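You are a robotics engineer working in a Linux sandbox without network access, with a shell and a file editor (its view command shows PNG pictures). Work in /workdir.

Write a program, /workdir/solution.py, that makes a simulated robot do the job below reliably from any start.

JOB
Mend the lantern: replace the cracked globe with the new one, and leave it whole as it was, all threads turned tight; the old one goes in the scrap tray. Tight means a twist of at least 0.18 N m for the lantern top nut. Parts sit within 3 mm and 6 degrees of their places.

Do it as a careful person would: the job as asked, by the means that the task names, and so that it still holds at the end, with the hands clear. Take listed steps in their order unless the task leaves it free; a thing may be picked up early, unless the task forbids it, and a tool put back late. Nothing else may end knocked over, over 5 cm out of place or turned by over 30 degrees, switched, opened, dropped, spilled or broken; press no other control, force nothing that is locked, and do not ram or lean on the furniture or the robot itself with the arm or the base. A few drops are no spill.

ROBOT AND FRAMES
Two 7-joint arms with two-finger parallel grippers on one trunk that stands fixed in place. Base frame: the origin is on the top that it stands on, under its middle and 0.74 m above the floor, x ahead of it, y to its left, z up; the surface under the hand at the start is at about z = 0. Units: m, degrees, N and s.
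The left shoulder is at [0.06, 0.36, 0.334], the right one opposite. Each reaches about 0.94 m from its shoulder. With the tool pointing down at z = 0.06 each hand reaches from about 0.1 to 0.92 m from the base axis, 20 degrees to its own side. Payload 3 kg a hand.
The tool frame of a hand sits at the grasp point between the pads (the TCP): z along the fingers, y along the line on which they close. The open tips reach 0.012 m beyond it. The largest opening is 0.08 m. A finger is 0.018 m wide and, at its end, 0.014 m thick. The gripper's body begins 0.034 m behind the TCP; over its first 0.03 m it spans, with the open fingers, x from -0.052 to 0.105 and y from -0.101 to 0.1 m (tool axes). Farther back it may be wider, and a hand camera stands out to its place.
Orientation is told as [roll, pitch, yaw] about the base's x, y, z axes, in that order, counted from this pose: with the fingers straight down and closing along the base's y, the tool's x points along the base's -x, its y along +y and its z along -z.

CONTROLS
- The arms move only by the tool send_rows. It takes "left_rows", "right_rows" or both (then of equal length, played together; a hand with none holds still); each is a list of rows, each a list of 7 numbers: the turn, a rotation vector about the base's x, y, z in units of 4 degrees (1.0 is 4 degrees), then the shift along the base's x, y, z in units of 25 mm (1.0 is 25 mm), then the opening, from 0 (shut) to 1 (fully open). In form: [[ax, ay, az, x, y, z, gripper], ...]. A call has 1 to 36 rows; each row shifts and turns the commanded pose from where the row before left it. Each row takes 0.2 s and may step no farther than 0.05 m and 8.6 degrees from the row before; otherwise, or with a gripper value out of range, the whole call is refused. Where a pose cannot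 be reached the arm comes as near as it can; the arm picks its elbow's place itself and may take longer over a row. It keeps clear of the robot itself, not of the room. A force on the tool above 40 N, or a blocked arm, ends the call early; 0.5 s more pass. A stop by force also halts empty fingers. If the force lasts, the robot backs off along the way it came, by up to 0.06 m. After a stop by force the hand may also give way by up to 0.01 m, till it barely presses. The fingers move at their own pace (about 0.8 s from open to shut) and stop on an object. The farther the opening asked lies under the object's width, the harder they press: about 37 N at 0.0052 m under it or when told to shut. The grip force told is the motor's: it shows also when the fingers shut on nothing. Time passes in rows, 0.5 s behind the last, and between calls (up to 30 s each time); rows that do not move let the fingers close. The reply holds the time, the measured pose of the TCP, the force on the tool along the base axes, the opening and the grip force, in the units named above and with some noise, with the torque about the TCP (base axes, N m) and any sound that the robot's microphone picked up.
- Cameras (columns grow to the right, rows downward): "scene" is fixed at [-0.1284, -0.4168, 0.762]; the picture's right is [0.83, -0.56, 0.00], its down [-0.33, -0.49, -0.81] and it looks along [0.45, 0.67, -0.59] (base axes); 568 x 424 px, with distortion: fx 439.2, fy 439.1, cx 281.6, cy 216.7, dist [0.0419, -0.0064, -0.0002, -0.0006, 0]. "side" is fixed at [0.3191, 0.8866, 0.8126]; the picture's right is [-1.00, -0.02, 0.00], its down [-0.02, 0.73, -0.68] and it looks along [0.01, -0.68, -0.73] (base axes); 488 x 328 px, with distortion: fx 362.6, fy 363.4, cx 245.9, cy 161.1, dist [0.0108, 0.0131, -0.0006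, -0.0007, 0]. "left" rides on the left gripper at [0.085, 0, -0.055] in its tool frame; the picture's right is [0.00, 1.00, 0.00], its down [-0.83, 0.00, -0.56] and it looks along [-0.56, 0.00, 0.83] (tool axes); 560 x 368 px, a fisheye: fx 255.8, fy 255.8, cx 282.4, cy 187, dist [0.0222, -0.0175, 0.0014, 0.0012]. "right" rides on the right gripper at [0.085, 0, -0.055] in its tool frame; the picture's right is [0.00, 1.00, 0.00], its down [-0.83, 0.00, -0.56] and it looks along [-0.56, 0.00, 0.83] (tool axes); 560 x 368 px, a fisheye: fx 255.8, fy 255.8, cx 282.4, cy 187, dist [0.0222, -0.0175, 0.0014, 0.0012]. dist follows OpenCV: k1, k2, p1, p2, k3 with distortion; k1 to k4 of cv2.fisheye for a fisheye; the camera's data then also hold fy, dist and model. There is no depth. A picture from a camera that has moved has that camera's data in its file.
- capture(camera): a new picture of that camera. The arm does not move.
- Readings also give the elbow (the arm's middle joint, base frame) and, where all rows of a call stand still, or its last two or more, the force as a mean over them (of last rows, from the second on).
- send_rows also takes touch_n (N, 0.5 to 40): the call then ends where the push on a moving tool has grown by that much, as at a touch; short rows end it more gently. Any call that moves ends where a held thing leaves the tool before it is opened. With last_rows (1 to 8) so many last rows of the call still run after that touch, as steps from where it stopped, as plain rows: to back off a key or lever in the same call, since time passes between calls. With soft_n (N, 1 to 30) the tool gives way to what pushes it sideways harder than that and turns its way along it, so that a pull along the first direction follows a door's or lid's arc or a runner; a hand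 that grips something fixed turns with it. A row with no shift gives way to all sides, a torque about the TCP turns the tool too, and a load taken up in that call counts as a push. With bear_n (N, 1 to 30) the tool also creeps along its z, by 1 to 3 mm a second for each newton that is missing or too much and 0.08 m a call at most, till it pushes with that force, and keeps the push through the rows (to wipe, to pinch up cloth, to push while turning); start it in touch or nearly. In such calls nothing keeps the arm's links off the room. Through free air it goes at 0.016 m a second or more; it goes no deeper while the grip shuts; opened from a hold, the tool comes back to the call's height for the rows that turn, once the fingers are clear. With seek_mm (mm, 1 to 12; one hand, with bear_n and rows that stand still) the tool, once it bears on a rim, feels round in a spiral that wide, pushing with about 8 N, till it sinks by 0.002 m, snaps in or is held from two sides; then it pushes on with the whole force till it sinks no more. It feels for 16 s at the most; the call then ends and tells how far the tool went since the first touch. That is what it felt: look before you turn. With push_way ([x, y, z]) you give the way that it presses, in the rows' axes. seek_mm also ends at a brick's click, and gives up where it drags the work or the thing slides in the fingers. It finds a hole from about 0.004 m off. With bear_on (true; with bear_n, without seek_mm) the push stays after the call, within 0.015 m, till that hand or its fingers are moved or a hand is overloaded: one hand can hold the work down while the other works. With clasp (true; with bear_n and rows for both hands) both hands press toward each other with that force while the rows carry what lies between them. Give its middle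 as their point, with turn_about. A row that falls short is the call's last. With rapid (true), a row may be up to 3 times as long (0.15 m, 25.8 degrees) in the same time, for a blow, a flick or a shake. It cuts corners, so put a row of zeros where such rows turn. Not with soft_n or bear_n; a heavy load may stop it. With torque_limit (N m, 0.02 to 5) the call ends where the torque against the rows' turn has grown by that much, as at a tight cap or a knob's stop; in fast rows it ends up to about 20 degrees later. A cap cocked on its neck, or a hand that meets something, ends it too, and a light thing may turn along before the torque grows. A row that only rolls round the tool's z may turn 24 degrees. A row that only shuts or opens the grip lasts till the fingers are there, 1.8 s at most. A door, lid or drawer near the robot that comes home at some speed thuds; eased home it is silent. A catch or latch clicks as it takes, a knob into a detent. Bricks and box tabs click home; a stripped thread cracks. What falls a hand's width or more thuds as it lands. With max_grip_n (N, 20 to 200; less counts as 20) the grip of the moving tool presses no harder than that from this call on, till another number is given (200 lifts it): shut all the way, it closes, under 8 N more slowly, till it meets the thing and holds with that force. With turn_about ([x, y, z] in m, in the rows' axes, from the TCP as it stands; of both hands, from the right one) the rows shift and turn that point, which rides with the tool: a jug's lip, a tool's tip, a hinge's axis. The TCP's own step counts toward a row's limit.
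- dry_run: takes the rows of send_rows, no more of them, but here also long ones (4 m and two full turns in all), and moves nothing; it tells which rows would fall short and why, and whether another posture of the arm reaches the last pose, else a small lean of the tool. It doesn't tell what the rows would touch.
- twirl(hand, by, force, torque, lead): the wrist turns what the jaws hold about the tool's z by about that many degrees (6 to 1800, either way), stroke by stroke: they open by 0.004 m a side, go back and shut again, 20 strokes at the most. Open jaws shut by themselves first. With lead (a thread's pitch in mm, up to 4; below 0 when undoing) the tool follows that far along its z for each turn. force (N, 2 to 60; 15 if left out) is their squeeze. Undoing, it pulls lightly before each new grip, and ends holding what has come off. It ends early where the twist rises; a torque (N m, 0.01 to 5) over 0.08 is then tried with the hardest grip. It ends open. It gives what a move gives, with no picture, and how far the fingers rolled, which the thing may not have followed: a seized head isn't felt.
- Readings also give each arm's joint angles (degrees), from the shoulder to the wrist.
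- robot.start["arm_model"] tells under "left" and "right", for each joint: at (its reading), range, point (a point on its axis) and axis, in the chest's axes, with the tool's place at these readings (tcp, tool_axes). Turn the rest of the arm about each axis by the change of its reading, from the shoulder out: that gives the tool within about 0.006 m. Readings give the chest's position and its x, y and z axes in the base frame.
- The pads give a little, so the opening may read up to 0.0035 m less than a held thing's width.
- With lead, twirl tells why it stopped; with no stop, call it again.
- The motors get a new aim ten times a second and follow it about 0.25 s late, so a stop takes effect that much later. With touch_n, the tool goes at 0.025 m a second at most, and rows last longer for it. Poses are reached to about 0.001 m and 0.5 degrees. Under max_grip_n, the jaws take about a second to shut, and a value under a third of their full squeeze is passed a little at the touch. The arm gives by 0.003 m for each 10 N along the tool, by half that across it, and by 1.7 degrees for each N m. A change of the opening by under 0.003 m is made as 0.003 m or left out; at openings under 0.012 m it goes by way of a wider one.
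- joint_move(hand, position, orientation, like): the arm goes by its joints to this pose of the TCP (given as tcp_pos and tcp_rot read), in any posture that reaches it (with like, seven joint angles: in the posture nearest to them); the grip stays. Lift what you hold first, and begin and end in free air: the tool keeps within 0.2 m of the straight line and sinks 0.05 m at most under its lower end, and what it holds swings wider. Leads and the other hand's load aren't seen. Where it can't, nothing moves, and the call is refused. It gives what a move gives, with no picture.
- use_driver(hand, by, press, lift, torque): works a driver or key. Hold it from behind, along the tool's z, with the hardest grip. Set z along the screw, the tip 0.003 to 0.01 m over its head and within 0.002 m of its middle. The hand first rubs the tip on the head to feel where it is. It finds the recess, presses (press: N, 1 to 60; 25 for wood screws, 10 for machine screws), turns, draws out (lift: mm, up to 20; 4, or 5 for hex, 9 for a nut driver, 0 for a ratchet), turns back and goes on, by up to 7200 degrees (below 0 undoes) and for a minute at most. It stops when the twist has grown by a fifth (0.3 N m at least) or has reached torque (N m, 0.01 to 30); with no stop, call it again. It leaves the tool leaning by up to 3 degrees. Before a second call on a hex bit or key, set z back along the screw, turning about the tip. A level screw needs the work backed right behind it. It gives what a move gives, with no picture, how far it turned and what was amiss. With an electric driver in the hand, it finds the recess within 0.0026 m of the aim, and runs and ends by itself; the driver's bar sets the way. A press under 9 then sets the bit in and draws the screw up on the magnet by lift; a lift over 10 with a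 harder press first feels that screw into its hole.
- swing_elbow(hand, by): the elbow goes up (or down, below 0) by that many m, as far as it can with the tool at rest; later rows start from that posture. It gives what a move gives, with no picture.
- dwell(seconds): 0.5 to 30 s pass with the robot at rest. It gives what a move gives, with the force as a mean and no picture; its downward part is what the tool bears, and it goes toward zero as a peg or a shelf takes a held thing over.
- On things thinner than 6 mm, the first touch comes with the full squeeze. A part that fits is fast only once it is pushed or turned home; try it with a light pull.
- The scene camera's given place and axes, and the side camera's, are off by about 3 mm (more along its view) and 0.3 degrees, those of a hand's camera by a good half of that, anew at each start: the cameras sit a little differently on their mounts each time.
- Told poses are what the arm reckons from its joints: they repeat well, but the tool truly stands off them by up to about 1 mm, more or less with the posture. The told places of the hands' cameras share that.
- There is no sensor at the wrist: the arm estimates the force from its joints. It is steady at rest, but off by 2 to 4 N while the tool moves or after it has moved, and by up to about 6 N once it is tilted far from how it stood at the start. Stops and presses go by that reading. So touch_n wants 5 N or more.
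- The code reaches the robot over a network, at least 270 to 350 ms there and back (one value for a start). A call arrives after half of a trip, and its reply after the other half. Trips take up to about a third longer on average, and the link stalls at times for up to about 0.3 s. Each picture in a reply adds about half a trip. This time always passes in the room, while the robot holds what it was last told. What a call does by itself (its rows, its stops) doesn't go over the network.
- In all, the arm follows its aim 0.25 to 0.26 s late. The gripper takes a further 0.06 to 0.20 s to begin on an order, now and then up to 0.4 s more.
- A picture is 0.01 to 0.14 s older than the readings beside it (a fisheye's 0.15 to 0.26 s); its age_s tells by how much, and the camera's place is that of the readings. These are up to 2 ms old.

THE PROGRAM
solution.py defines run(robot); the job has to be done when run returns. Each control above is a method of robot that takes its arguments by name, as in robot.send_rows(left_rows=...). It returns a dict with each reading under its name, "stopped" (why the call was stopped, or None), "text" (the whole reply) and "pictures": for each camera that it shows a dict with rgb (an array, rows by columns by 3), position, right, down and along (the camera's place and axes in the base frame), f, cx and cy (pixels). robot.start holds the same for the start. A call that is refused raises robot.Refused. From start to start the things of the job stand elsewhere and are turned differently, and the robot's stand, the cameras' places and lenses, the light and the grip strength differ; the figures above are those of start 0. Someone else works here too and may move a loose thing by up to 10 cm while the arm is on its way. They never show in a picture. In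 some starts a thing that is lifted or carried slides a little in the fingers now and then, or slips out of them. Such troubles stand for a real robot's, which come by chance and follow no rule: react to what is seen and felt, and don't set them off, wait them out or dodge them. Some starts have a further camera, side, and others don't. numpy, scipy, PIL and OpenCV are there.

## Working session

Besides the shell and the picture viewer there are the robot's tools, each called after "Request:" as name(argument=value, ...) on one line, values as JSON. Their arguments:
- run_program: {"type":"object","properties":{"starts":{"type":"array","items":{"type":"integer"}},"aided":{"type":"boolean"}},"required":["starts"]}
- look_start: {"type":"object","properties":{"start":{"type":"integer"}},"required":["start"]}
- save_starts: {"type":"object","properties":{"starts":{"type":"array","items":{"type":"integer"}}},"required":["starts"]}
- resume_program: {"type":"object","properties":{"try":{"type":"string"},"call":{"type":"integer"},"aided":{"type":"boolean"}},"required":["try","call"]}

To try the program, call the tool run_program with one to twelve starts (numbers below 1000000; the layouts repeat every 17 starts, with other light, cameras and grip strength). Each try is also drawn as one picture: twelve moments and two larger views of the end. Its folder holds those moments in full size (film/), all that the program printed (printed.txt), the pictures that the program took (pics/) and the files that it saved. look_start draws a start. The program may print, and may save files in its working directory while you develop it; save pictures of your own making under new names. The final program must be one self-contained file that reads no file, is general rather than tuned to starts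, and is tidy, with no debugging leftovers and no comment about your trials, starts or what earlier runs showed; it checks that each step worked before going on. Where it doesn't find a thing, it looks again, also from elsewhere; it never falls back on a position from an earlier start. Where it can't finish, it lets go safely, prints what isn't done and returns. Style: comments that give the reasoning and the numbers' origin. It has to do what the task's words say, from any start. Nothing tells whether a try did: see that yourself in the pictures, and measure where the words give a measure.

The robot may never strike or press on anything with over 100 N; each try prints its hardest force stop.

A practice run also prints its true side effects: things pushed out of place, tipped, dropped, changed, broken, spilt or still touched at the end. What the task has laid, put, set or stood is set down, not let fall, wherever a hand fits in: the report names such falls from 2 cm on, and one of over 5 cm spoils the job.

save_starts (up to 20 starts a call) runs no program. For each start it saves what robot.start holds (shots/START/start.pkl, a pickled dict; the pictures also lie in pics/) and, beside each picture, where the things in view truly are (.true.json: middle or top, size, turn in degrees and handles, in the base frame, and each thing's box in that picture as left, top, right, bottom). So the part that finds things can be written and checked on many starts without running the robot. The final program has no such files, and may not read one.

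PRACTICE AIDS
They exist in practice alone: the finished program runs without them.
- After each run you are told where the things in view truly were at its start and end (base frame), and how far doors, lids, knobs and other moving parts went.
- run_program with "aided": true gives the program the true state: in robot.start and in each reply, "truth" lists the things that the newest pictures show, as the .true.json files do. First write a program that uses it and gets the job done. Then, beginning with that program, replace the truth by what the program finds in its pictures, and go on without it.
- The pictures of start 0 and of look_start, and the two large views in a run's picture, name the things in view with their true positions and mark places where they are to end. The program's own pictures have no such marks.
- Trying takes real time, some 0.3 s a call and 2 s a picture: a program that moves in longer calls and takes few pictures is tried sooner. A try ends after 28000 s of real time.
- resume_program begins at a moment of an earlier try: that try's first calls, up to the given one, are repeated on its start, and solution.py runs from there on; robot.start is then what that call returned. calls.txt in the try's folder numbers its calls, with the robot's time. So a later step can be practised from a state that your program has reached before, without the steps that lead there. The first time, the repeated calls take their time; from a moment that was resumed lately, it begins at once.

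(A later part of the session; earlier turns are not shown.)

View /workdir/dev/a.png

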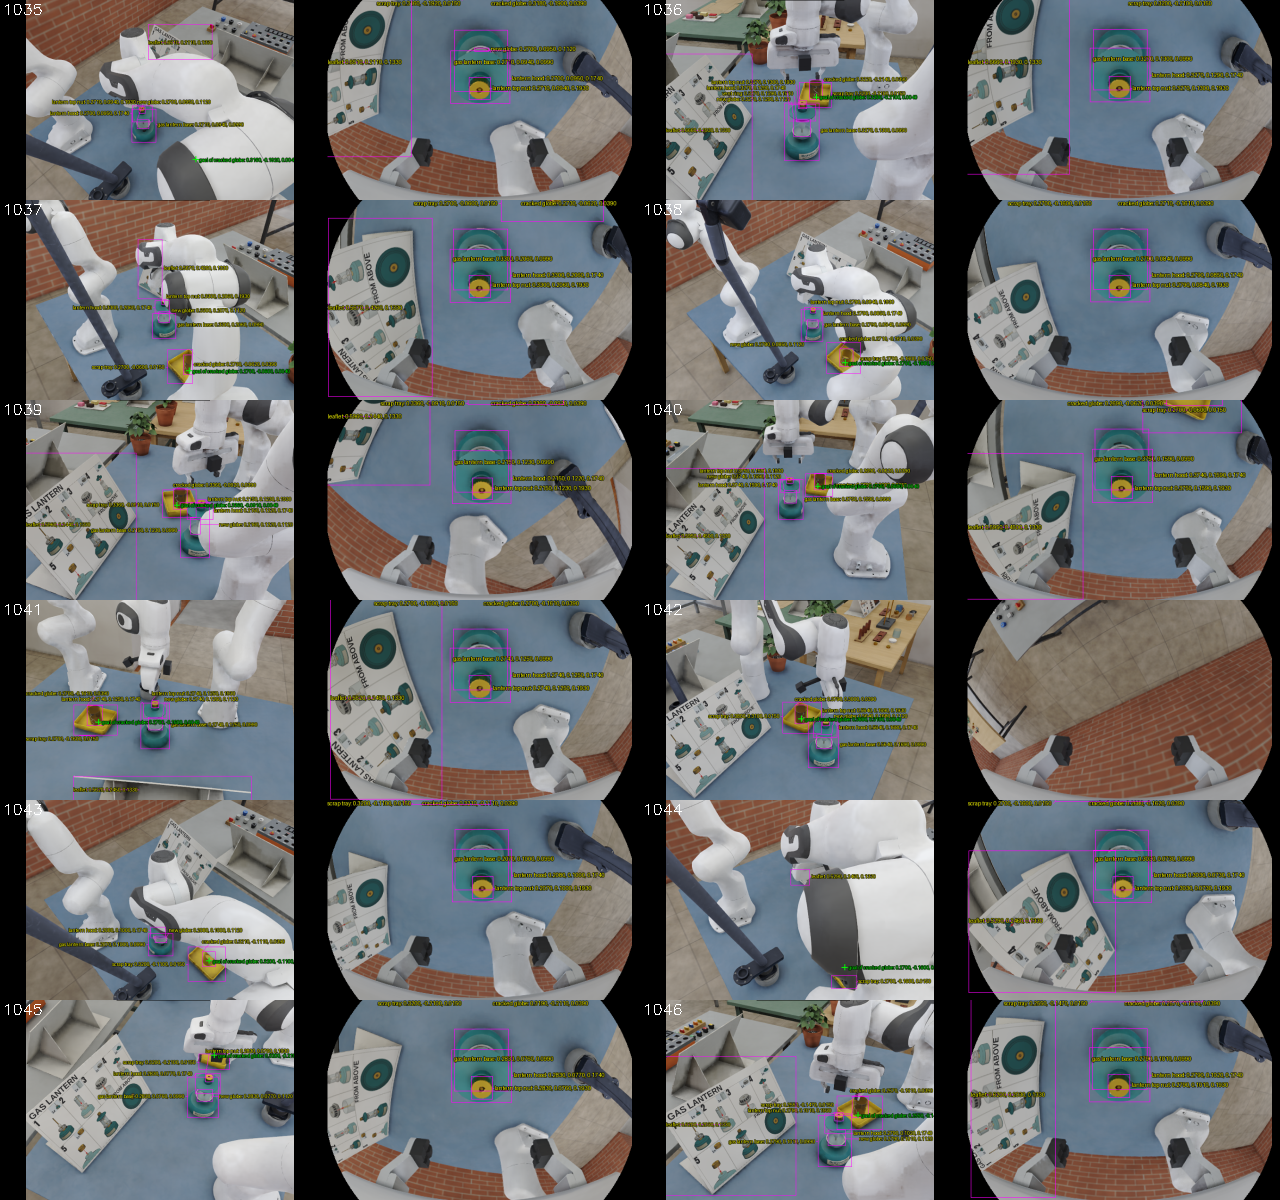

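```bash
cd /workdir; cat src/c_search.py; grep -n -i "trial\|\btry\b.*#\|earlier\|debug\|start [0-9]\|open(\|pickle\|truth" solution.py; cmp solution.py dev/final_047.py && echo same
```

```text
def ramp(value, start, end):
    """0 at start, 1 at end, linear between."""
    return np.clip((value - start) / (end - start), 0, 1).astype(np.float32)


def colours(view):
    """Maps (0 to 1) of what each pixel looks like.

    Colours are taken as log(red/green) and log(blue/green) against the blue table in the same
    picture, which cancels shade, exposure and colour cast. The table scatters by about 0.03;
    teal lies near (-0.4, -0.15), yellow near (0.35, -1), grey near (0.2, -0.15), the sooty
    globe near (0.4, -0.35) and glass seen through both walls near (0.07, -0.1).
    """
    if view.colours is None:
        logs = np.log(cv2.GaussianBlur(view.rgb, (0, 0), 1.0) + 4)
        red, blue, bright = logs[..., 0] - logs[..., 1], logs[..., 2] - logs[..., 1], logs[..., 1]
        top = np.stack(np.meshgrid(np.arange(0.1, 0.8, 0.01), np.arange(-0.5, 0.5, 0.01), [0.0]), -1)
        pixels = view.project(top.reshape(-1, 3))
        u, v = pixels[view.shows(pixels)].astype(int).T
        usual = np.column_stack([red[v, u], blue[v, u], bright[v, u]])
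        usual = usual[(usual[:, 1] - usual[:, 0] > 0.15) & (usual[:, 0] > -0.45) & (usual[:, 1] > 0.02)]
        table = np.median(usual, 0) if len(usual) > 30 else (-0.2, 0.15, 4.8)
        red, blue, bright = red - table[0], blue - table[1], bright - table[2]
        # A pale line: bright against both sides, in whichever direction it runs.
        grey = np.log(view.rgb @ np.float32([0.5, 0.4, 0.1]) + 4)
        xx, yy, xy = (ndimage.gaussian_filter(grey, 1.2, order=o) for o in ((0, 2), (2, 0), (1, 1)))
        ridge = np.hypot((xx - yy) / 2, xy) - (xx + yy) / 2
        bluish = ramp(red, 0.14, 0.10) * ramp(red, -0.16, -0.12) * ramp(bright, -0.9, -0.6)
        view.colours = {
            "table": bluish * ramp(np.abs(blue - 0.025), 0.10, 0.07) * ramp(red, 0.09, 0.06),
            "teal": ramp(red, -0.08, -0.16) * ramp(blue, -0.02, -0.07),
            "yellow": ramp(blue, -0.4, -0.55) * ramp(red, 0.05, 0.15) * ramp(red + 0.5 * blue, 0.25, 0.1),
            "grey": ramp(red, 0.08, 0.13) * ramp(red, 0.38, 0.3) * ramp(blue, -0.36, -0.28),
            "soot": ramp(red, 0.1, 0.2) * ramp(blue, -0.08, -0.15) * ramp(bright, 0.1, -0.15),
            "glass": bluish * ramp(blue, -0.03, -0.06) * ramp(bright, -0.1, 0.05),
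            "line": ramp(ridge, 0.004, 0.016) * cv2.erode(bluish, np.ones((3, 3))),
        }
    return view.colours


class Plan:
    """A square grid on the table, for looking at pictures as if from straight above."""

    def __init__(self, centre=(0.4, 0.0), half=0.65, cell=2.5 * MM):
        steps = np.arange(-half, half + cell / 2, cell)
        self.cell = cell
        self.xy = np.stack(np.meshgrid(centre[0] + steps, centre[1] + steps, indexing="ij"), -1)

    def points(self, height):
        return np.concatenate([self.xy, np.full_like(self.xy[..., :1], height)], -1)

    def lay_out(self, view, cue, height):
        """The cue as it lies on the level plane at this height, and where that plane shows."""
        pixels = view.project(self.points(height))
        shown = view.shows(pixels)
        return sample(colours(view)[cue], pixels) * shown, shown.astype(np.float32)

    def ring_mean(self, image, inner, outer):
        """For each cell, the image's mean between two radii round it."""
        steps = np.arange(-int(outer / self.cell) - 1, int(outer / self.cell) + 2) * self.cell
        radius = np.hypot(*np.meshgrid(steps, steps))
        kernel = ramp(radius, outer + self.cell / 2, outer - self.cell / 2)
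        if inner > 0:
            kernel *= ramp(radius, inner - self.cell / 2, inner + self.cell / 2)
        return cv2.filter2D(image, -1, kernel / kernel.sum(), borderType=cv2.BORDER_CONSTANT)

    def score(self, views, pattern):
        """How well each cell matches a pattern of (cue, height, inner, outer radius, weight).

        The better half of the views that show a cell count, so a thing may be hidden in some.
        """
        scores = []
        for view in views:
            total, laid = 0.0, {}
            for cue, height, inner, outer, weight in pattern:
                if (cue, height) not in laid:
                    laid[cue, height] = self.lay_out(view, cue, height)
                total = total + weight * self.ring_mean(laid[cue, height][0], inner, outer)
            shown = np.min([shown for _, shown in laid.values()], 0)
            scores.append(np.where(shown > 0, total, -9.0))
        scores = -np.sort(-np.array(scores), 0)
        counted = np.maximum(((scores > -9).sum(0) + 1) // 2, 1)
        return np.take_along_axis(np.cumsum(scores, 0), counted[None] - 1, 0)[0] / counted

    def peaks(self, score, least, most=4):
        """The best places as (score, point on the table), at least 25 mm apart."""
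        score, found = score.copy(), []
        while len(found) < most and score.max() > least:
            cell = np.unravel_index(score.argmax(), score.shape)
            found.append((score[cell], np.r_[self.xy[cell], 0.0]))
            score[np.linalg.norm(self.xy - self.xy[cell], axis=-1) < 25 * MM] = -9
        return found


def find_tray(views):
    """The middle of the scrap tray (yellow, 150 x 130 mm, its rim 30 mm high), or None. At the
    rim's height every view shows it whole, with some outer wall added on the near side; what
    most views agree on is the rim's rectangle."""
    plan = Plan()
    laid = [plan.lay_out(view, "yellow", 0.03) for view in views]
    agreed = sum(image for image, _ in laid) > 0.55 * np.maximum(sum(shown for _, shown in laid), 1)
    labels, count = ndimage.label(ndimage.binary_fill_holes(ndimage.binary_opening(agreed, iterations=2)))
    best, least = None, 0.05
    for label in range(1, count + 1):
        (x, y), sides, _ = cv2.minAreaRect(plan.xy[labels == label].astype(np.float32))
        misfit = abs(max(sides) - 0.15) + abs(min(sides) - 0.13)
        if misfit < least:
            best, least = np.array([x, y, 0.0]), misfit
    return best


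class Room:
    """Where the space over the table is free, by carving: whatever a camera sees the bare
    table through is empty, and the rest, up to TALLEST, counts as solid."""

    CELL = 0.0125
    TALLEST = 0.28   # the leaflet, the tallest thing on the table, is 0.265 m high

    def __init__(self):
        self.corner = np.array([-0.2, -0.75, 2 * MM])
        shape = (96, 121, 32)
        self.points = self.corner + self.CELL * np.stack(np.indices(shape), -1)
        self.solid = self.points[..., 2] < self.TALLEST
        self.gaps = None

    def carve(self, view):
        table = cv2.erode(colours(view)["table"], np.ones((3, 3)))
        points = self.points[self.solid]
        pixels = view.project(points)
        empty = view.shows(pixels) & (sample(table, pixels) > 0.8)
        empty[empty] = ~view.behind_hand(points[empty])
        self.solid[self.solid] = ~empty
        self.gaps = None

    def forget(self, middle, radius):
        """Clear the column over a thing that is kept track of by itself."""
        self.solid[np.linalg.norm(self.points[..., :2] - middle[:2], axis=-1) < radius] = False
        self.gaps = None

    def gap(self, points):
        """The distance from these points to anything solid."""
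        if self.gaps is None:
            # Things stand on the table and overhang their foot by 45 degrees and 50 mm at
            # most (a plant's leaves); what floats beyond is only space that no picture covered.
            standing = self.solid & ndimage.binary_dilation(self.solid[..., 0], iterations=4)[..., None]
            for layer in range(1, standing.shape[2]):
                standing[..., layer] &= ndimage.binary_dilation(standing[..., layer - 1], np.ones((3, 3)))
            self.gaps = (ndimage.distance_transform_edt(~standing) - 0.5) * self.CELL
        cells = np.moveaxis((points - self.corner) / self.CELL, -1, 0)
        above = np.maximum(points[..., 2] - self.points[0, 0, -1, 2], 0)
        return ndimage.map_coordinates(self.gaps, cells, order=1, mode="nearest") + above
same
```

Request:
run_program(starts=[1047,1048,1049,1050,1051,1052,1053,1054,1055,1056,1057,1058])

```text
start 1047: the program ran to its end; ended at 1297 s after 865 calls; force stops 0; side effects: none; picture: runs/048_start1047/film.png
truly, at the start (base frame, m): gas lantern base middle [0.309, 0.141, 0.099], turned -71.0 degrees; new globe middle [0.245, 0.342, 0.035], turned -81.0 degrees; vent ring middle [0.309, 0.141, 0.152], turned -71.0 degrees; lantern hood middle [0.309, 0.141, 0.174], turned -71.0 degrees; lantern top nut middle [0.309, 0.141, 0.193], turned -71.0 degrees; cracked globe middle [0.309, 0.141, 0.112], turned -71.0 degrees; scrap tray top [0.27, -0.06, 0.004], turned -90.0 degrees
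truly, at the end (base frame, m): gas lantern base middle [0.31, 0.144, 0.099], turned -71.0 degrees; new globe middle [0.31, 0.145, 0.112], turned -108.0 degrees; vent ring middle [0.31, 0.144, 0.151], turned -42.0 degrees; lantern hood middle [0.31, 0.144, 0.174], turned -142.0 degrees; lantern top nut middle [0.31, 0.144, 0.193], turned 149.0 degrees; cracked globe middle [0.272, -0.063, 0.039], turned 146.0 degrees; scrap tray top [0.27, -0.06, 0.004], turned -90.0 degrees; scrap tray middle [0.27, -0.06, 0.015], turned -90.0 degrees; leaflet middle [0.611, 0.326, 0.133], turned -90.0 degrees
Trying again: the hood is not where it was.
The nut is tight: it stood a twist of 0.32 and then of 0.33 N m.
Done: the lantern is whole with the new globe, and the old globe is in the tray.

start 1048: the program ran to its end; ended at 1170 s after 753 calls; force stops 0; side effects: none; picture: runs/048_start1048/film.png
truly, at the start (base frame, m): gas lantern base middle [0.376, 0.183, 0.099], turned -49.0 degrees; new globe middle [0.415, 0.283, 0.035], turned -75.0 degrees; lantern hood middle [0.376, 0.183, 0.174], turned -49.0 degrees; lantern top nut middle [0.376, 0.183, 0.193], turned -49.0 degrees; cracked globe middle [0.376, 0.183, 0.112], turned -49.0 degrees; scrap tray top [0.32, -0.06, 0.004], turned -90.0 degrees; leaflet middle [0.623, 0.269, 0.133], turned -85.0 degrees
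truly, at the end (base frame, m): gas lantern base middle [0.383, 0.192, 0.099], turned -51.0 degrees; new globe middle [0.383, 0.193, 0.112], turned -8.0 degrees; lantern hood middle [0.383, 0.192, 0.174], turned -51.0 degrees; lantern top nut middle [0.383, 0.192, 0.193], turned 69.0 degrees; cracked globe middle [0.322, -0.063, 0.039], turned -129.0 degrees; scrap tray top [0.32, -0.06, 0.004], turned -90.0 degrees; leaflet middle [0.623, 0.269, 0.133], turned -85.0 degrees; scrap tray middle [0.32, -0.06, 0.015], turned -90.0 degrees
The nut is tight: it stood a twist of 0.22 and then of 0.41 N m.
Done: the lantern is whole with the new globe, and the old globe is in the tray.

start 1049: the program ran to its end; ended at 1167 s after 732 calls; force stops 0; side effects: none; picture: runs/048_start1049/film.png
truly, at the start (base frame, m): gas lantern base middle [0.194, 0.135, 0.099], turned -149.0 degrees; new globe middle [0.486, 0.175, 0.028], turned -11.0 degrees; vent ring middle [0.194, 0.135, 0.152], turned -150.0 degrees; lantern hood middle [0.194, 0.135, 0.175], turned -149.0 degrees; lantern top nut middle [0.194, 0.135, 0.193], turned -149.0 degrees; cracked globe middle [0.194, 0.135, 0.112], turned -150.0 degrees; scrap tray top [0.27, -0.16, 0.004], turned -90.0 degrees; leaflet middle [0.605, 0.242, 0.133], turned -81.0 degrees
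truly, at the end (base frame, m): gas lantern base middle [0.21, 0.148, 0.099], turned -122.0 degrees; new globe middle [0.334, -0.001, 0.028], turned -113.0 degrees; vent ring middle [0.39, 0.068, 0.011], turned -74.0 degrees; lantern hood middle [0.49, -0.131, 0.013], turned -165.0 degrees; lantern top nut middle [0.41, -0.011, 0.007], turned 180.0 degrees; cracked globe middle [0.271, -0.163, 0.039], turned -135.0 degrees; scrap tray top [0.27, -0.16, 0.004], turned -90.0 degrees; scrap tray middle [0.27, -0.16, 0.015], turned -90.0 degrees
Trying again: the new globe is not where it was.
Trying again: the new globe is nowhere to be seen.
Trying again: the hand cannot get round the lantern.
Trying again: the new globe is nowhere to be seen.
Trying again: the hand cannot get round the lantern.
Trying again: the new globe is nowhere to be seen.
Trying again: the hand cannot get round the lantern.
Not done, as neither arm finds a way: the new globe is not on the lantern; the ring is not on the lantern; the hood is not on the lantern; the nut is not on the lantern; the nut is not tight.

start 1050: the program ran to its end; ended at 1108 s after 749 calls; force stops 0; side effects: none; picture: runs/048_start1050/film.png
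truly, at the start (base frame, m): gas lantern base middle [0.202, 0.092, 0.099], turned -93.0 degrees; new globe middle [0.295, 0.15, 0.035], turned -65.0 degrees; lantern hood middle [0.202, 0.092, 0.174], turned -93.0 degrees; lantern top nut middle [0.202, 0.092, 0.193], turned -93.0 degrees; cracked globe middle [0.202, 0.092, 0.112], turned -93.0 degrees; scrap tray top [0.352, -0.135, 0.004], turned 110.0 degrees; leaflet middle [0.561, 0.239, 0.133], turned -70.0 degrees; scrap tray middle [0.352, -0.135, 0.015], turned 110.0 degrees
truly, at the end (base frame, m): gas lantern base middle [0.203, 0.094, 0.099], turned -95.0 degrees; new globe middle [0.203, 0.094, 0.112], turned -62.0 degrees; lantern hood middle [0.203, 0.095, 0.174], turned -110.0 degrees; lantern top nut middle [0.203, 0.094, 0.193], turned -119.0 degrees; cracked globe middle [0.353, -0.135, 0.039], turned -129.0 degrees; scrap tray top [0.352, -0.135, 0.004], turned 110.0 degrees; scrap tray middle [0.352, -0.135, 0.015], turned 110.0 degrees; leaflet middle [0.561, 0.239, 0.133], turned -70.0 degrees
The nut is tight: it stood a twist of 0.33 and then of 0.43 N m.
Done: the lantern is whole with the new globe, and the old globe is in the tray.

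start 1051: the program ran to its end; ended at 1282 s after 847 calls; force stops 0; side effects: none; picture: runs/048_start1051/film.png
truly, at the start (base frame, m): gas lantern base middle [0.236, 0.13, 0.099], turned -114.0 degrees; new globe middle [0.267, 0.216, 0.035], turned -122.0 degrees; vent ring middle [0.236, 0.13, 0.152], turned -114.0 degrees; lantern hood middle [0.236, 0.13, 0.174], turned -114.0 degrees; lantern top nut middle [0.236, 0.13, 0.193], turned -114.0 degrees; cracked globe middle [0.236, 0.13, 0.112], turned -114.0 degrees; scrap tray top [0.22, -0.21, 0.004], turned -90.0 degrees; leaflet middle [0.516, 0.277, 0.133], turned -98.0 degrees
truly, at the end (base frame, m): gas lantern base middle [0.242, 0.142, 0.099], turned -103.0 degrees; new globe middle [0.242, 0.142, 0.112], turned -141.0 degrees; vent ring middle [0.242, 0.142, 0.151], turned -134.0 degrees; lantern hood middle [0.242, 0.142, 0.174], turned -74.0 degrees; lantern top nut middle [0.242, 0.142, 0.193], turned -102.0 degrees; cracked globe middle [0.214, -0.241, 0.039], turned -39.0 degrees; scrap tray top [0.22, -0.21, 0.004], turned -90.0 degrees; leaflet middle [0.516, 0.277, 0.133], turned -98.0 degrees
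The nut is tight: it stood a twist of 0.27 and then of 0.32 N m.
Trying again: the old globe is not where it was.
Done: the lantern is whole with the new globe, and the old globe is in the tray.

start 1052: the program ran to its end; ended at 1233 s after 829 calls; force stops 0; side effects: none; picture: runs/048_start1052/film.png
truly, at the start (base frame, m): gas lantern base middle [0.268, 0.079, 0.099], turned -134.0 degrees; new globe middle [0.382, 0.15, 0.035], turned -93.0 degrees; vent ring middle [0.268, 0.079, 0.152], turned -134.0 degrees; lantern hood middle [0.268, 0.079, 0.174], turned -134.0 degrees; lantern top nut middle [0.268, 0.079, 0.193], turned -134.0 degrees; cracked globe middle [0.268, 0.079, 0.112], turned -134.0 degrees; scrap tray top [0.316, -0.192, 0.004], turned -92.0 degrees; leaflet middle [0.651, 0.211, 0.133], turned -98.0 degrees; scrap tray middle [0.316, -0.192, 0.015], turned -92.0 degrees
truly, at the end (base frame, m): gas lantern base middle [0.268, 0.084, 0.099], turned -134.0 degrees; new globe middle [0.268, 0.084, 0.112], turned -88.0 degrees; vent ring middle [0.268, 0.084, 0.151], turned -88.0 degrees; lantern hood middle [0.268, 0.084, 0.174], turned -134.0 degrees; lantern top nut middle [0.268, 0.084, 0.193], turned 168.0 degrees; cracked globe middle [0.316, -0.194, 0.039], turned -165.0 degrees; scrap tray top [0.316, -0.192, 0.004], turned -92.0 degrees; scrap tray middle [0.316, -0.192, 0.015], turned -92.0 degrees
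Trying again: the ring slipped out of the fingers.
The nut is tight: it stood a twist of 0.29 and then of 0.41 N m.
Done: the lantern is whole with the new globe, and the old globe is in the tray.

start 1053: the program ran to its end; ended at 1143 s after 743 calls; force stops 0; side effects: none; picture: runs/048_start1053/film.png
truly, at the start (base frame, m): gas lantern base middle [0.319, 0.116, 0.099], turned -140.0 degrees; new globe middle [0.41, 0.209, 0.035], turned -98.0 degrees; lantern hood middle [0.319, 0.116, 0.174], turned -140.0 degrees; lantern top nut middle [0.319, 0.116, 0.193], turned -140.0 degrees; cracked globe middle [0.319, 0.116, 0.112], turned -140.0 degrees; scrap tray top [0.32, -0.21, 0.004], turned -90.0 degrees; leaflet middle [0.666, 0.193, 0.133], turned -92.0 degrees
truly, at the end (base frame, m): gas lantern base middle [0.33, 0.131, 0.099], turned -141.0 degrees; new globe middle [0.33, 0.131, 0.112], turned -135.0 degrees; lantern hood middle [0.33, 0.131, 0.174], turned -98.0 degrees; lantern top nut middle [0.33, 0.131, 0.193], turned -109.0 degrees; cracked globe middle [0.32, -0.21, 0.039], turned -160.0 degrees; scrap tray top [0.32, -0.21, 0.004], turned -90.0 degrees; leaflet middle [0.666, 0.193, 0.133], turned -92.0 degrees; scrap tray middle [0.32, -0.21, 0.015], turned -90.0 degrees
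The nut is tight: it stood a twist of 0.31 and then of 0.35 N m.
Done: the lantern is whole with the new globe, and the old globe is in the tray.

start 1054: the program ran to its end; ended at 1199 s after 779 calls; force stops 1, the hardest at 40 N; side effects: none; picture: runs/048_start1054/film.png
truly, at the start (base frame, m): gas lantern base middle [0.329, 0.187, 0.099], turned -11.0 degrees; new globe middle [0.209, 0.178, 0.035], turned -62.0 degrees; vent ring middle [0.329, 0.187, 0.152], turned -11.0 degrees; lantern hood middle [0.329, 0.187, 0.174], turned -11.0 degrees; lantern top nut middle [0.329, 0.187, 0.193], turned -11.0 degrees; cracked globe middle [0.329, 0.187, 0.112], turned -11.0 degrees; scrap tray top [0.27, -0.06, 0.004], turned -90.0 degrees; leaflet middle [0.567, 0.426, 0.133], turned -78.0 degrees; scrap tray middle [0.27, -0.06, 0.015], turned -90.0 degrees
truly, at the end (base frame, m): gas lantern base middle [0.342, 0.212, 0.099], turned -6.0 degrees; new globe middle [0.342, 0.212, 0.112], turned 118.0 degrees; vent ring middle [0.342, 0.212, 0.151], turned 118.0 degrees; lantern hood middle [0.342, 0.212, 0.174], turned -25.0 degrees; lantern top nut middle [0.342, 0.212, 0.193], turned 137.0 degrees; cracked globe middle [0.272, -0.065, 0.039], turned -55.0 degrees; scrap tray top [0.27, -0.06, 0.004], turned -90.0 degrees; leaflet middle [0.567, 0.426, 0.133], turned -78.0 degrees; scrap tray middle [0.27, -0.06, 0.015], turned -90.0 degrees
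Trying again: the hand was stopped: the force on the tool passed its limit at 40 N (the readings are from after the stop).
The nut is tight: it stood a twist of 0.36 and then of 0.23 N m.
Done: the lantern is whole with the new globe, and the old globe is in the tray.

start 1055: the program ran to its end; ended at 1161 s after 725 calls; force stops 0; side effects: none; picture: runs/048_start1055/film.png
truly, at the start (base frame, m): gas lantern base middle [0.278, 0.079, 0.099], turned -42.0 degrees; new globe middle [0.123, 0.197, 0.035], turned -84.0 degrees; vent ring middle [0.278, 0.079, 0.152], turned -42.0 degrees; lantern hood middle [0.278, 0.079, 0.174], turned -42.0 degrees; lantern top nut middle [0.278, 0.079, 0.193], turned -42.0 degrees; cracked globe middle [0.278, 0.079, 0.112], turned -42.0 degrees; scrap tray top [0.27, -0.16, 0.004], turned -90.0 degrees; leaflet middle [0.607, 0.33, 0.133], turned -87.0 degrees
truly, at the end (base frame, m): gas lantern base middle [0.278, 0.079, 0.099], turned -43.0 degrees; new globe middle [0.278, 0.079, 0.112], turned -98.0 degrees; vent ring middle [0.279, 0.079, 0.151], turned -13.0 degrees; lantern hood middle [0.279, 0.078, 0.174], turned -42.0 degrees; lantern top nut middle [0.278, 0.079, 0.193], turned -136.0 degrees; cracked globe middle [0.272, -0.158, 0.039], turned -31.0 degrees; scrap tray top [0.27, -0.16, 0.004], turned -90.0 degrees; scrap tray middle [0.27, -0.16, 0.015], turned -90.0 degrees
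The nut is tight: it stood a twist of 0.46 and then of 0.39 N m.
Done: the lantern is whole with the new globe, and the old globe is in the tray.

start 1056: the program ran to its end; ended at 1284 s after 816 calls; force stops 1, the hardest at 41 N; side effects: none; picture: runs/048_start1056/film.png
truly, at the start (base frame, m): gas lantern base middle [0.207, 0.118, 0.099], turned -153.0 degrees; new globe middle [0.336, 0.104, 0.035], turned -125.0 degrees; lantern hood middle [0.207, 0.118, 0.174], turned -153.0 degrees; lantern top nut middle [0.207, 0.118, 0.193], turned -153.0 degrees; cracked globe middle [0.207, 0.118, 0.112], turned -153.0 degrees; scrap tray top [0.336, -0.091, 0.004], turned -63.0 degrees; leaflet middle [0.596, 0.244, 0.133], turned -94.0 degrees; scrap tray middle [0.336, -0.091, 0.015], turned -63.0 degrees
truly, at the end (base frame, m): gas lantern base middle [0.211, 0.119, 0.099], turned -154.0 degrees; new globe middle [0.211, 0.119, 0.112], turned 111.0 degrees; lantern hood middle [0.211, 0.119, 0.174], turned -148.0 degrees; lantern top nut middle [0.211, 0.119, 0.193], turned -134.0 degrees; cracked globe middle [0.336, -0.092, 0.039], turned -175.0 degrees; scrap tray top [0.336, -0.091, 0.004], turned -63.0 degrees; scrap tray middle [0.336, -0.091, 0.015], turned -63.0 degrees
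Trying again: the hand was stopped: the force on the tool passed its limit at 41 N (the readings are from after the stop).
The nut is tight: it stood a twist of 0.28 and then of 0.31 N m.
Done: the lantern is whole with the new globe, and the old globe is in the tray.

start 1057: the program ran to its end; ended at 1080 s after 673 calls; force stops 0; side effects: none; picture: runs/048_start1057/film.png
truly, at the start (base frame, m): gas lantern base middle [0.378, 0.156, 0.099], turned -60.0 degrees; new globe middle [0.214, 0.275, 0.035], turned -71.0 degrees; vent ring middle [0.378, 0.156, 0.152], turned -60.0 degrees; lantern hood middle [0.378, 0.156, 0.174], turned -60.0 degrees; lantern top nut middle [0.378, 0.156, 0.193], turned -60.0 degrees; cracked globe middle [0.378, 0.156, 0.112], turned -60.0 degrees; scrap tray top [0.27, -0.06, 0.004], turned -90.0 degrees; leaflet middle [0.595, 0.45, 0.133], turned -95.0 degrees; potted parsley middle [0.629, -0.378, 0.121], turned -69.0 degrees
truly, at the end (base frame, m): gas lantern base middle [0.382, 0.166, 0.099], turned -56.0 degrees; new globe middle [0.382, 0.166, 0.112], turned 11.0 degrees; lantern hood middle [0.383, 0.166, 0.174], turned -58.0 degrees; lantern top nut middle [0.382, 0.166, 0.193], turned -119.0 degrees; cracked globe middle [0.272, -0.061, 0.039], turned -81.0 degrees; scrap tray top [0.27, -0.06, 0.004], turned -90.0 degrees; scrap tray middle [0.27, -0.06, 0.015], turned -90.0 degrees; leaflet middle [0.595, 0.45, 0.133], turned -95.0 degrees
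The nut is tight: it stood a twist of 0.32 and then of 0.23 N m.
Done: the lantern is whole with the new globe, and the old globe is in the tray.

start 1058: the program ran to its end; ended at 1286 s after 791 calls; force stops 1, the hardest at 40 N; side effects: none; picture: runs/048_start1058/film.png
truly, at the start (base frame, m): gas lantern base middle [0.275, 0.11, 0.099], turned -62.0 degrees; new globe middle [0.218, 0.18, 0.035], turned -88.0 degrees; lantern hood middle [0.275, 0.11, 0.174], turned -62.0 degrees; lantern top nut middle [0.275, 0.11, 0.193], turned -62.0 degrees; cracked globe middle [0.275, 0.11, 0.112], turned -62.0 degrees; scrap tray top [0.27, -0.16, 0.004], turned -90.0 degrees; leaflet middle [0.562, 0.245, 0.133], turned -77.0 degrees; scrap tray middle [0.27, -0.16, 0.015], turned -90.0 degrees
truly, at the end (base frame, m): gas lantern base middle [0.277, 0.125, 0.099], turned -58.0 degrees; new globe middle [0.276, 0.126, 0.112], turned -158.0 degrees; lantern hood middle [0.276, 0.125, 0.174], turned -103.0 degrees; lantern top nut middle [0.277, 0.125, 0.193], turned -25.0 degrees; cracked globe middle [0.272, -0.161, 0.039], turned -8.0 degrees; scrap tray top [0.27, -0.16, 0.004], turned -90.0 degrees; leaflet middle [0.562, 0.245, 0.133], turned -77.0 degrees; scrap tray middle [0.27, -0.16, 0.015], turned -90.0 degrees
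Trying again: the new globe is not where it was.
The nut is tight: it stood a twist of 0.26 and then of 0.38 N m.
Done: the lantern is whole with the new globe, and the old globe is in the tray.
```

```bash
cd /workdir; ls; ls runs | tail -30; cmp solution.py dev/final_047.py && echo same; wc -l src/*
```

```text
__pycache__
dev
pics
runs
shots
solution.py
src
start0
046_start1017
046_start1031
046_start213
046_start217
046_start222
046_start241
047_start1035
047_start1036
047_start1037
047_start1038
047_start1039
047_start1040
047_start1041
047_start1042
047_start1043
047_start1044
047_start1045
047_start1046
048_start1047
048_start1048
048_start1049
048_start1050
048_start1051
048_start1052
048_start1053
048_start1054
048_start1055
048_start1056
048_start1057
048_start1058
same
  184 src/a_geo.py
  264 src/b_vision.py
  151 src/c_search.py
  245 src/d_arm.py
  200 src/e_bench.py
  216 src/f_sight.py
  269 src/g_hands.py
  142 src/h_nut.py
  146 src/i_job.py
 1817 total
```

```bash
cd /workdir; cat runs/048_start1049/printed.txt; ls runs/048_start1049; ls runs/048_start1049/pics | wc -l; ls runs/048_start1049/pics | tail -50
```

```text
Trying again: the new globe is not where it was.
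Trying again: the new globe is nowhere to be seen.
Trying again: the hand cannot get round the lantern.
Trying again: the new globe is nowhere to be seen.
Trying again: the hand cannot get round the lantern.
Trying again: the new globe is nowhere to be seen.
Trying again: the hand cannot get round the lantern.
Not done, as neither arm finds a way: the new globe is not on the lantern; the ring is not on the lantern; the hood is not on the lantern; the nut is not on the lantern; the nut is not tight.
calls.txt
film
film.png
pics
printed.txt
solution.py
200
638_right.json
638_right.png
643_right.json
643_right.png
647_right.json
647_right.png
654_right.json
654_right.png
658_right.json
658_right.png
662_right.json
662_right.png
666_right.json
666_right.png
670_right.json
670_right.png
674_right.json
674_right.png
681_right.json
681_right.png
694_left.json
694_left.png
700_left.json
700_left.png
717_right.json
717_right.png
721_right.json
721_right.png
725_right.json
725_right.png
729_right.json
729_right.png
736_right.json
736_right.png
740_right.json
740_right.png
745_right.json
745_right.png
749_right.json
749_right.png
753_right.json
753_right.png
757_right.json
757_right.png
763_right.json
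763_right.png
777_left.json
777_left.png
784_left.json
784_left.png
```

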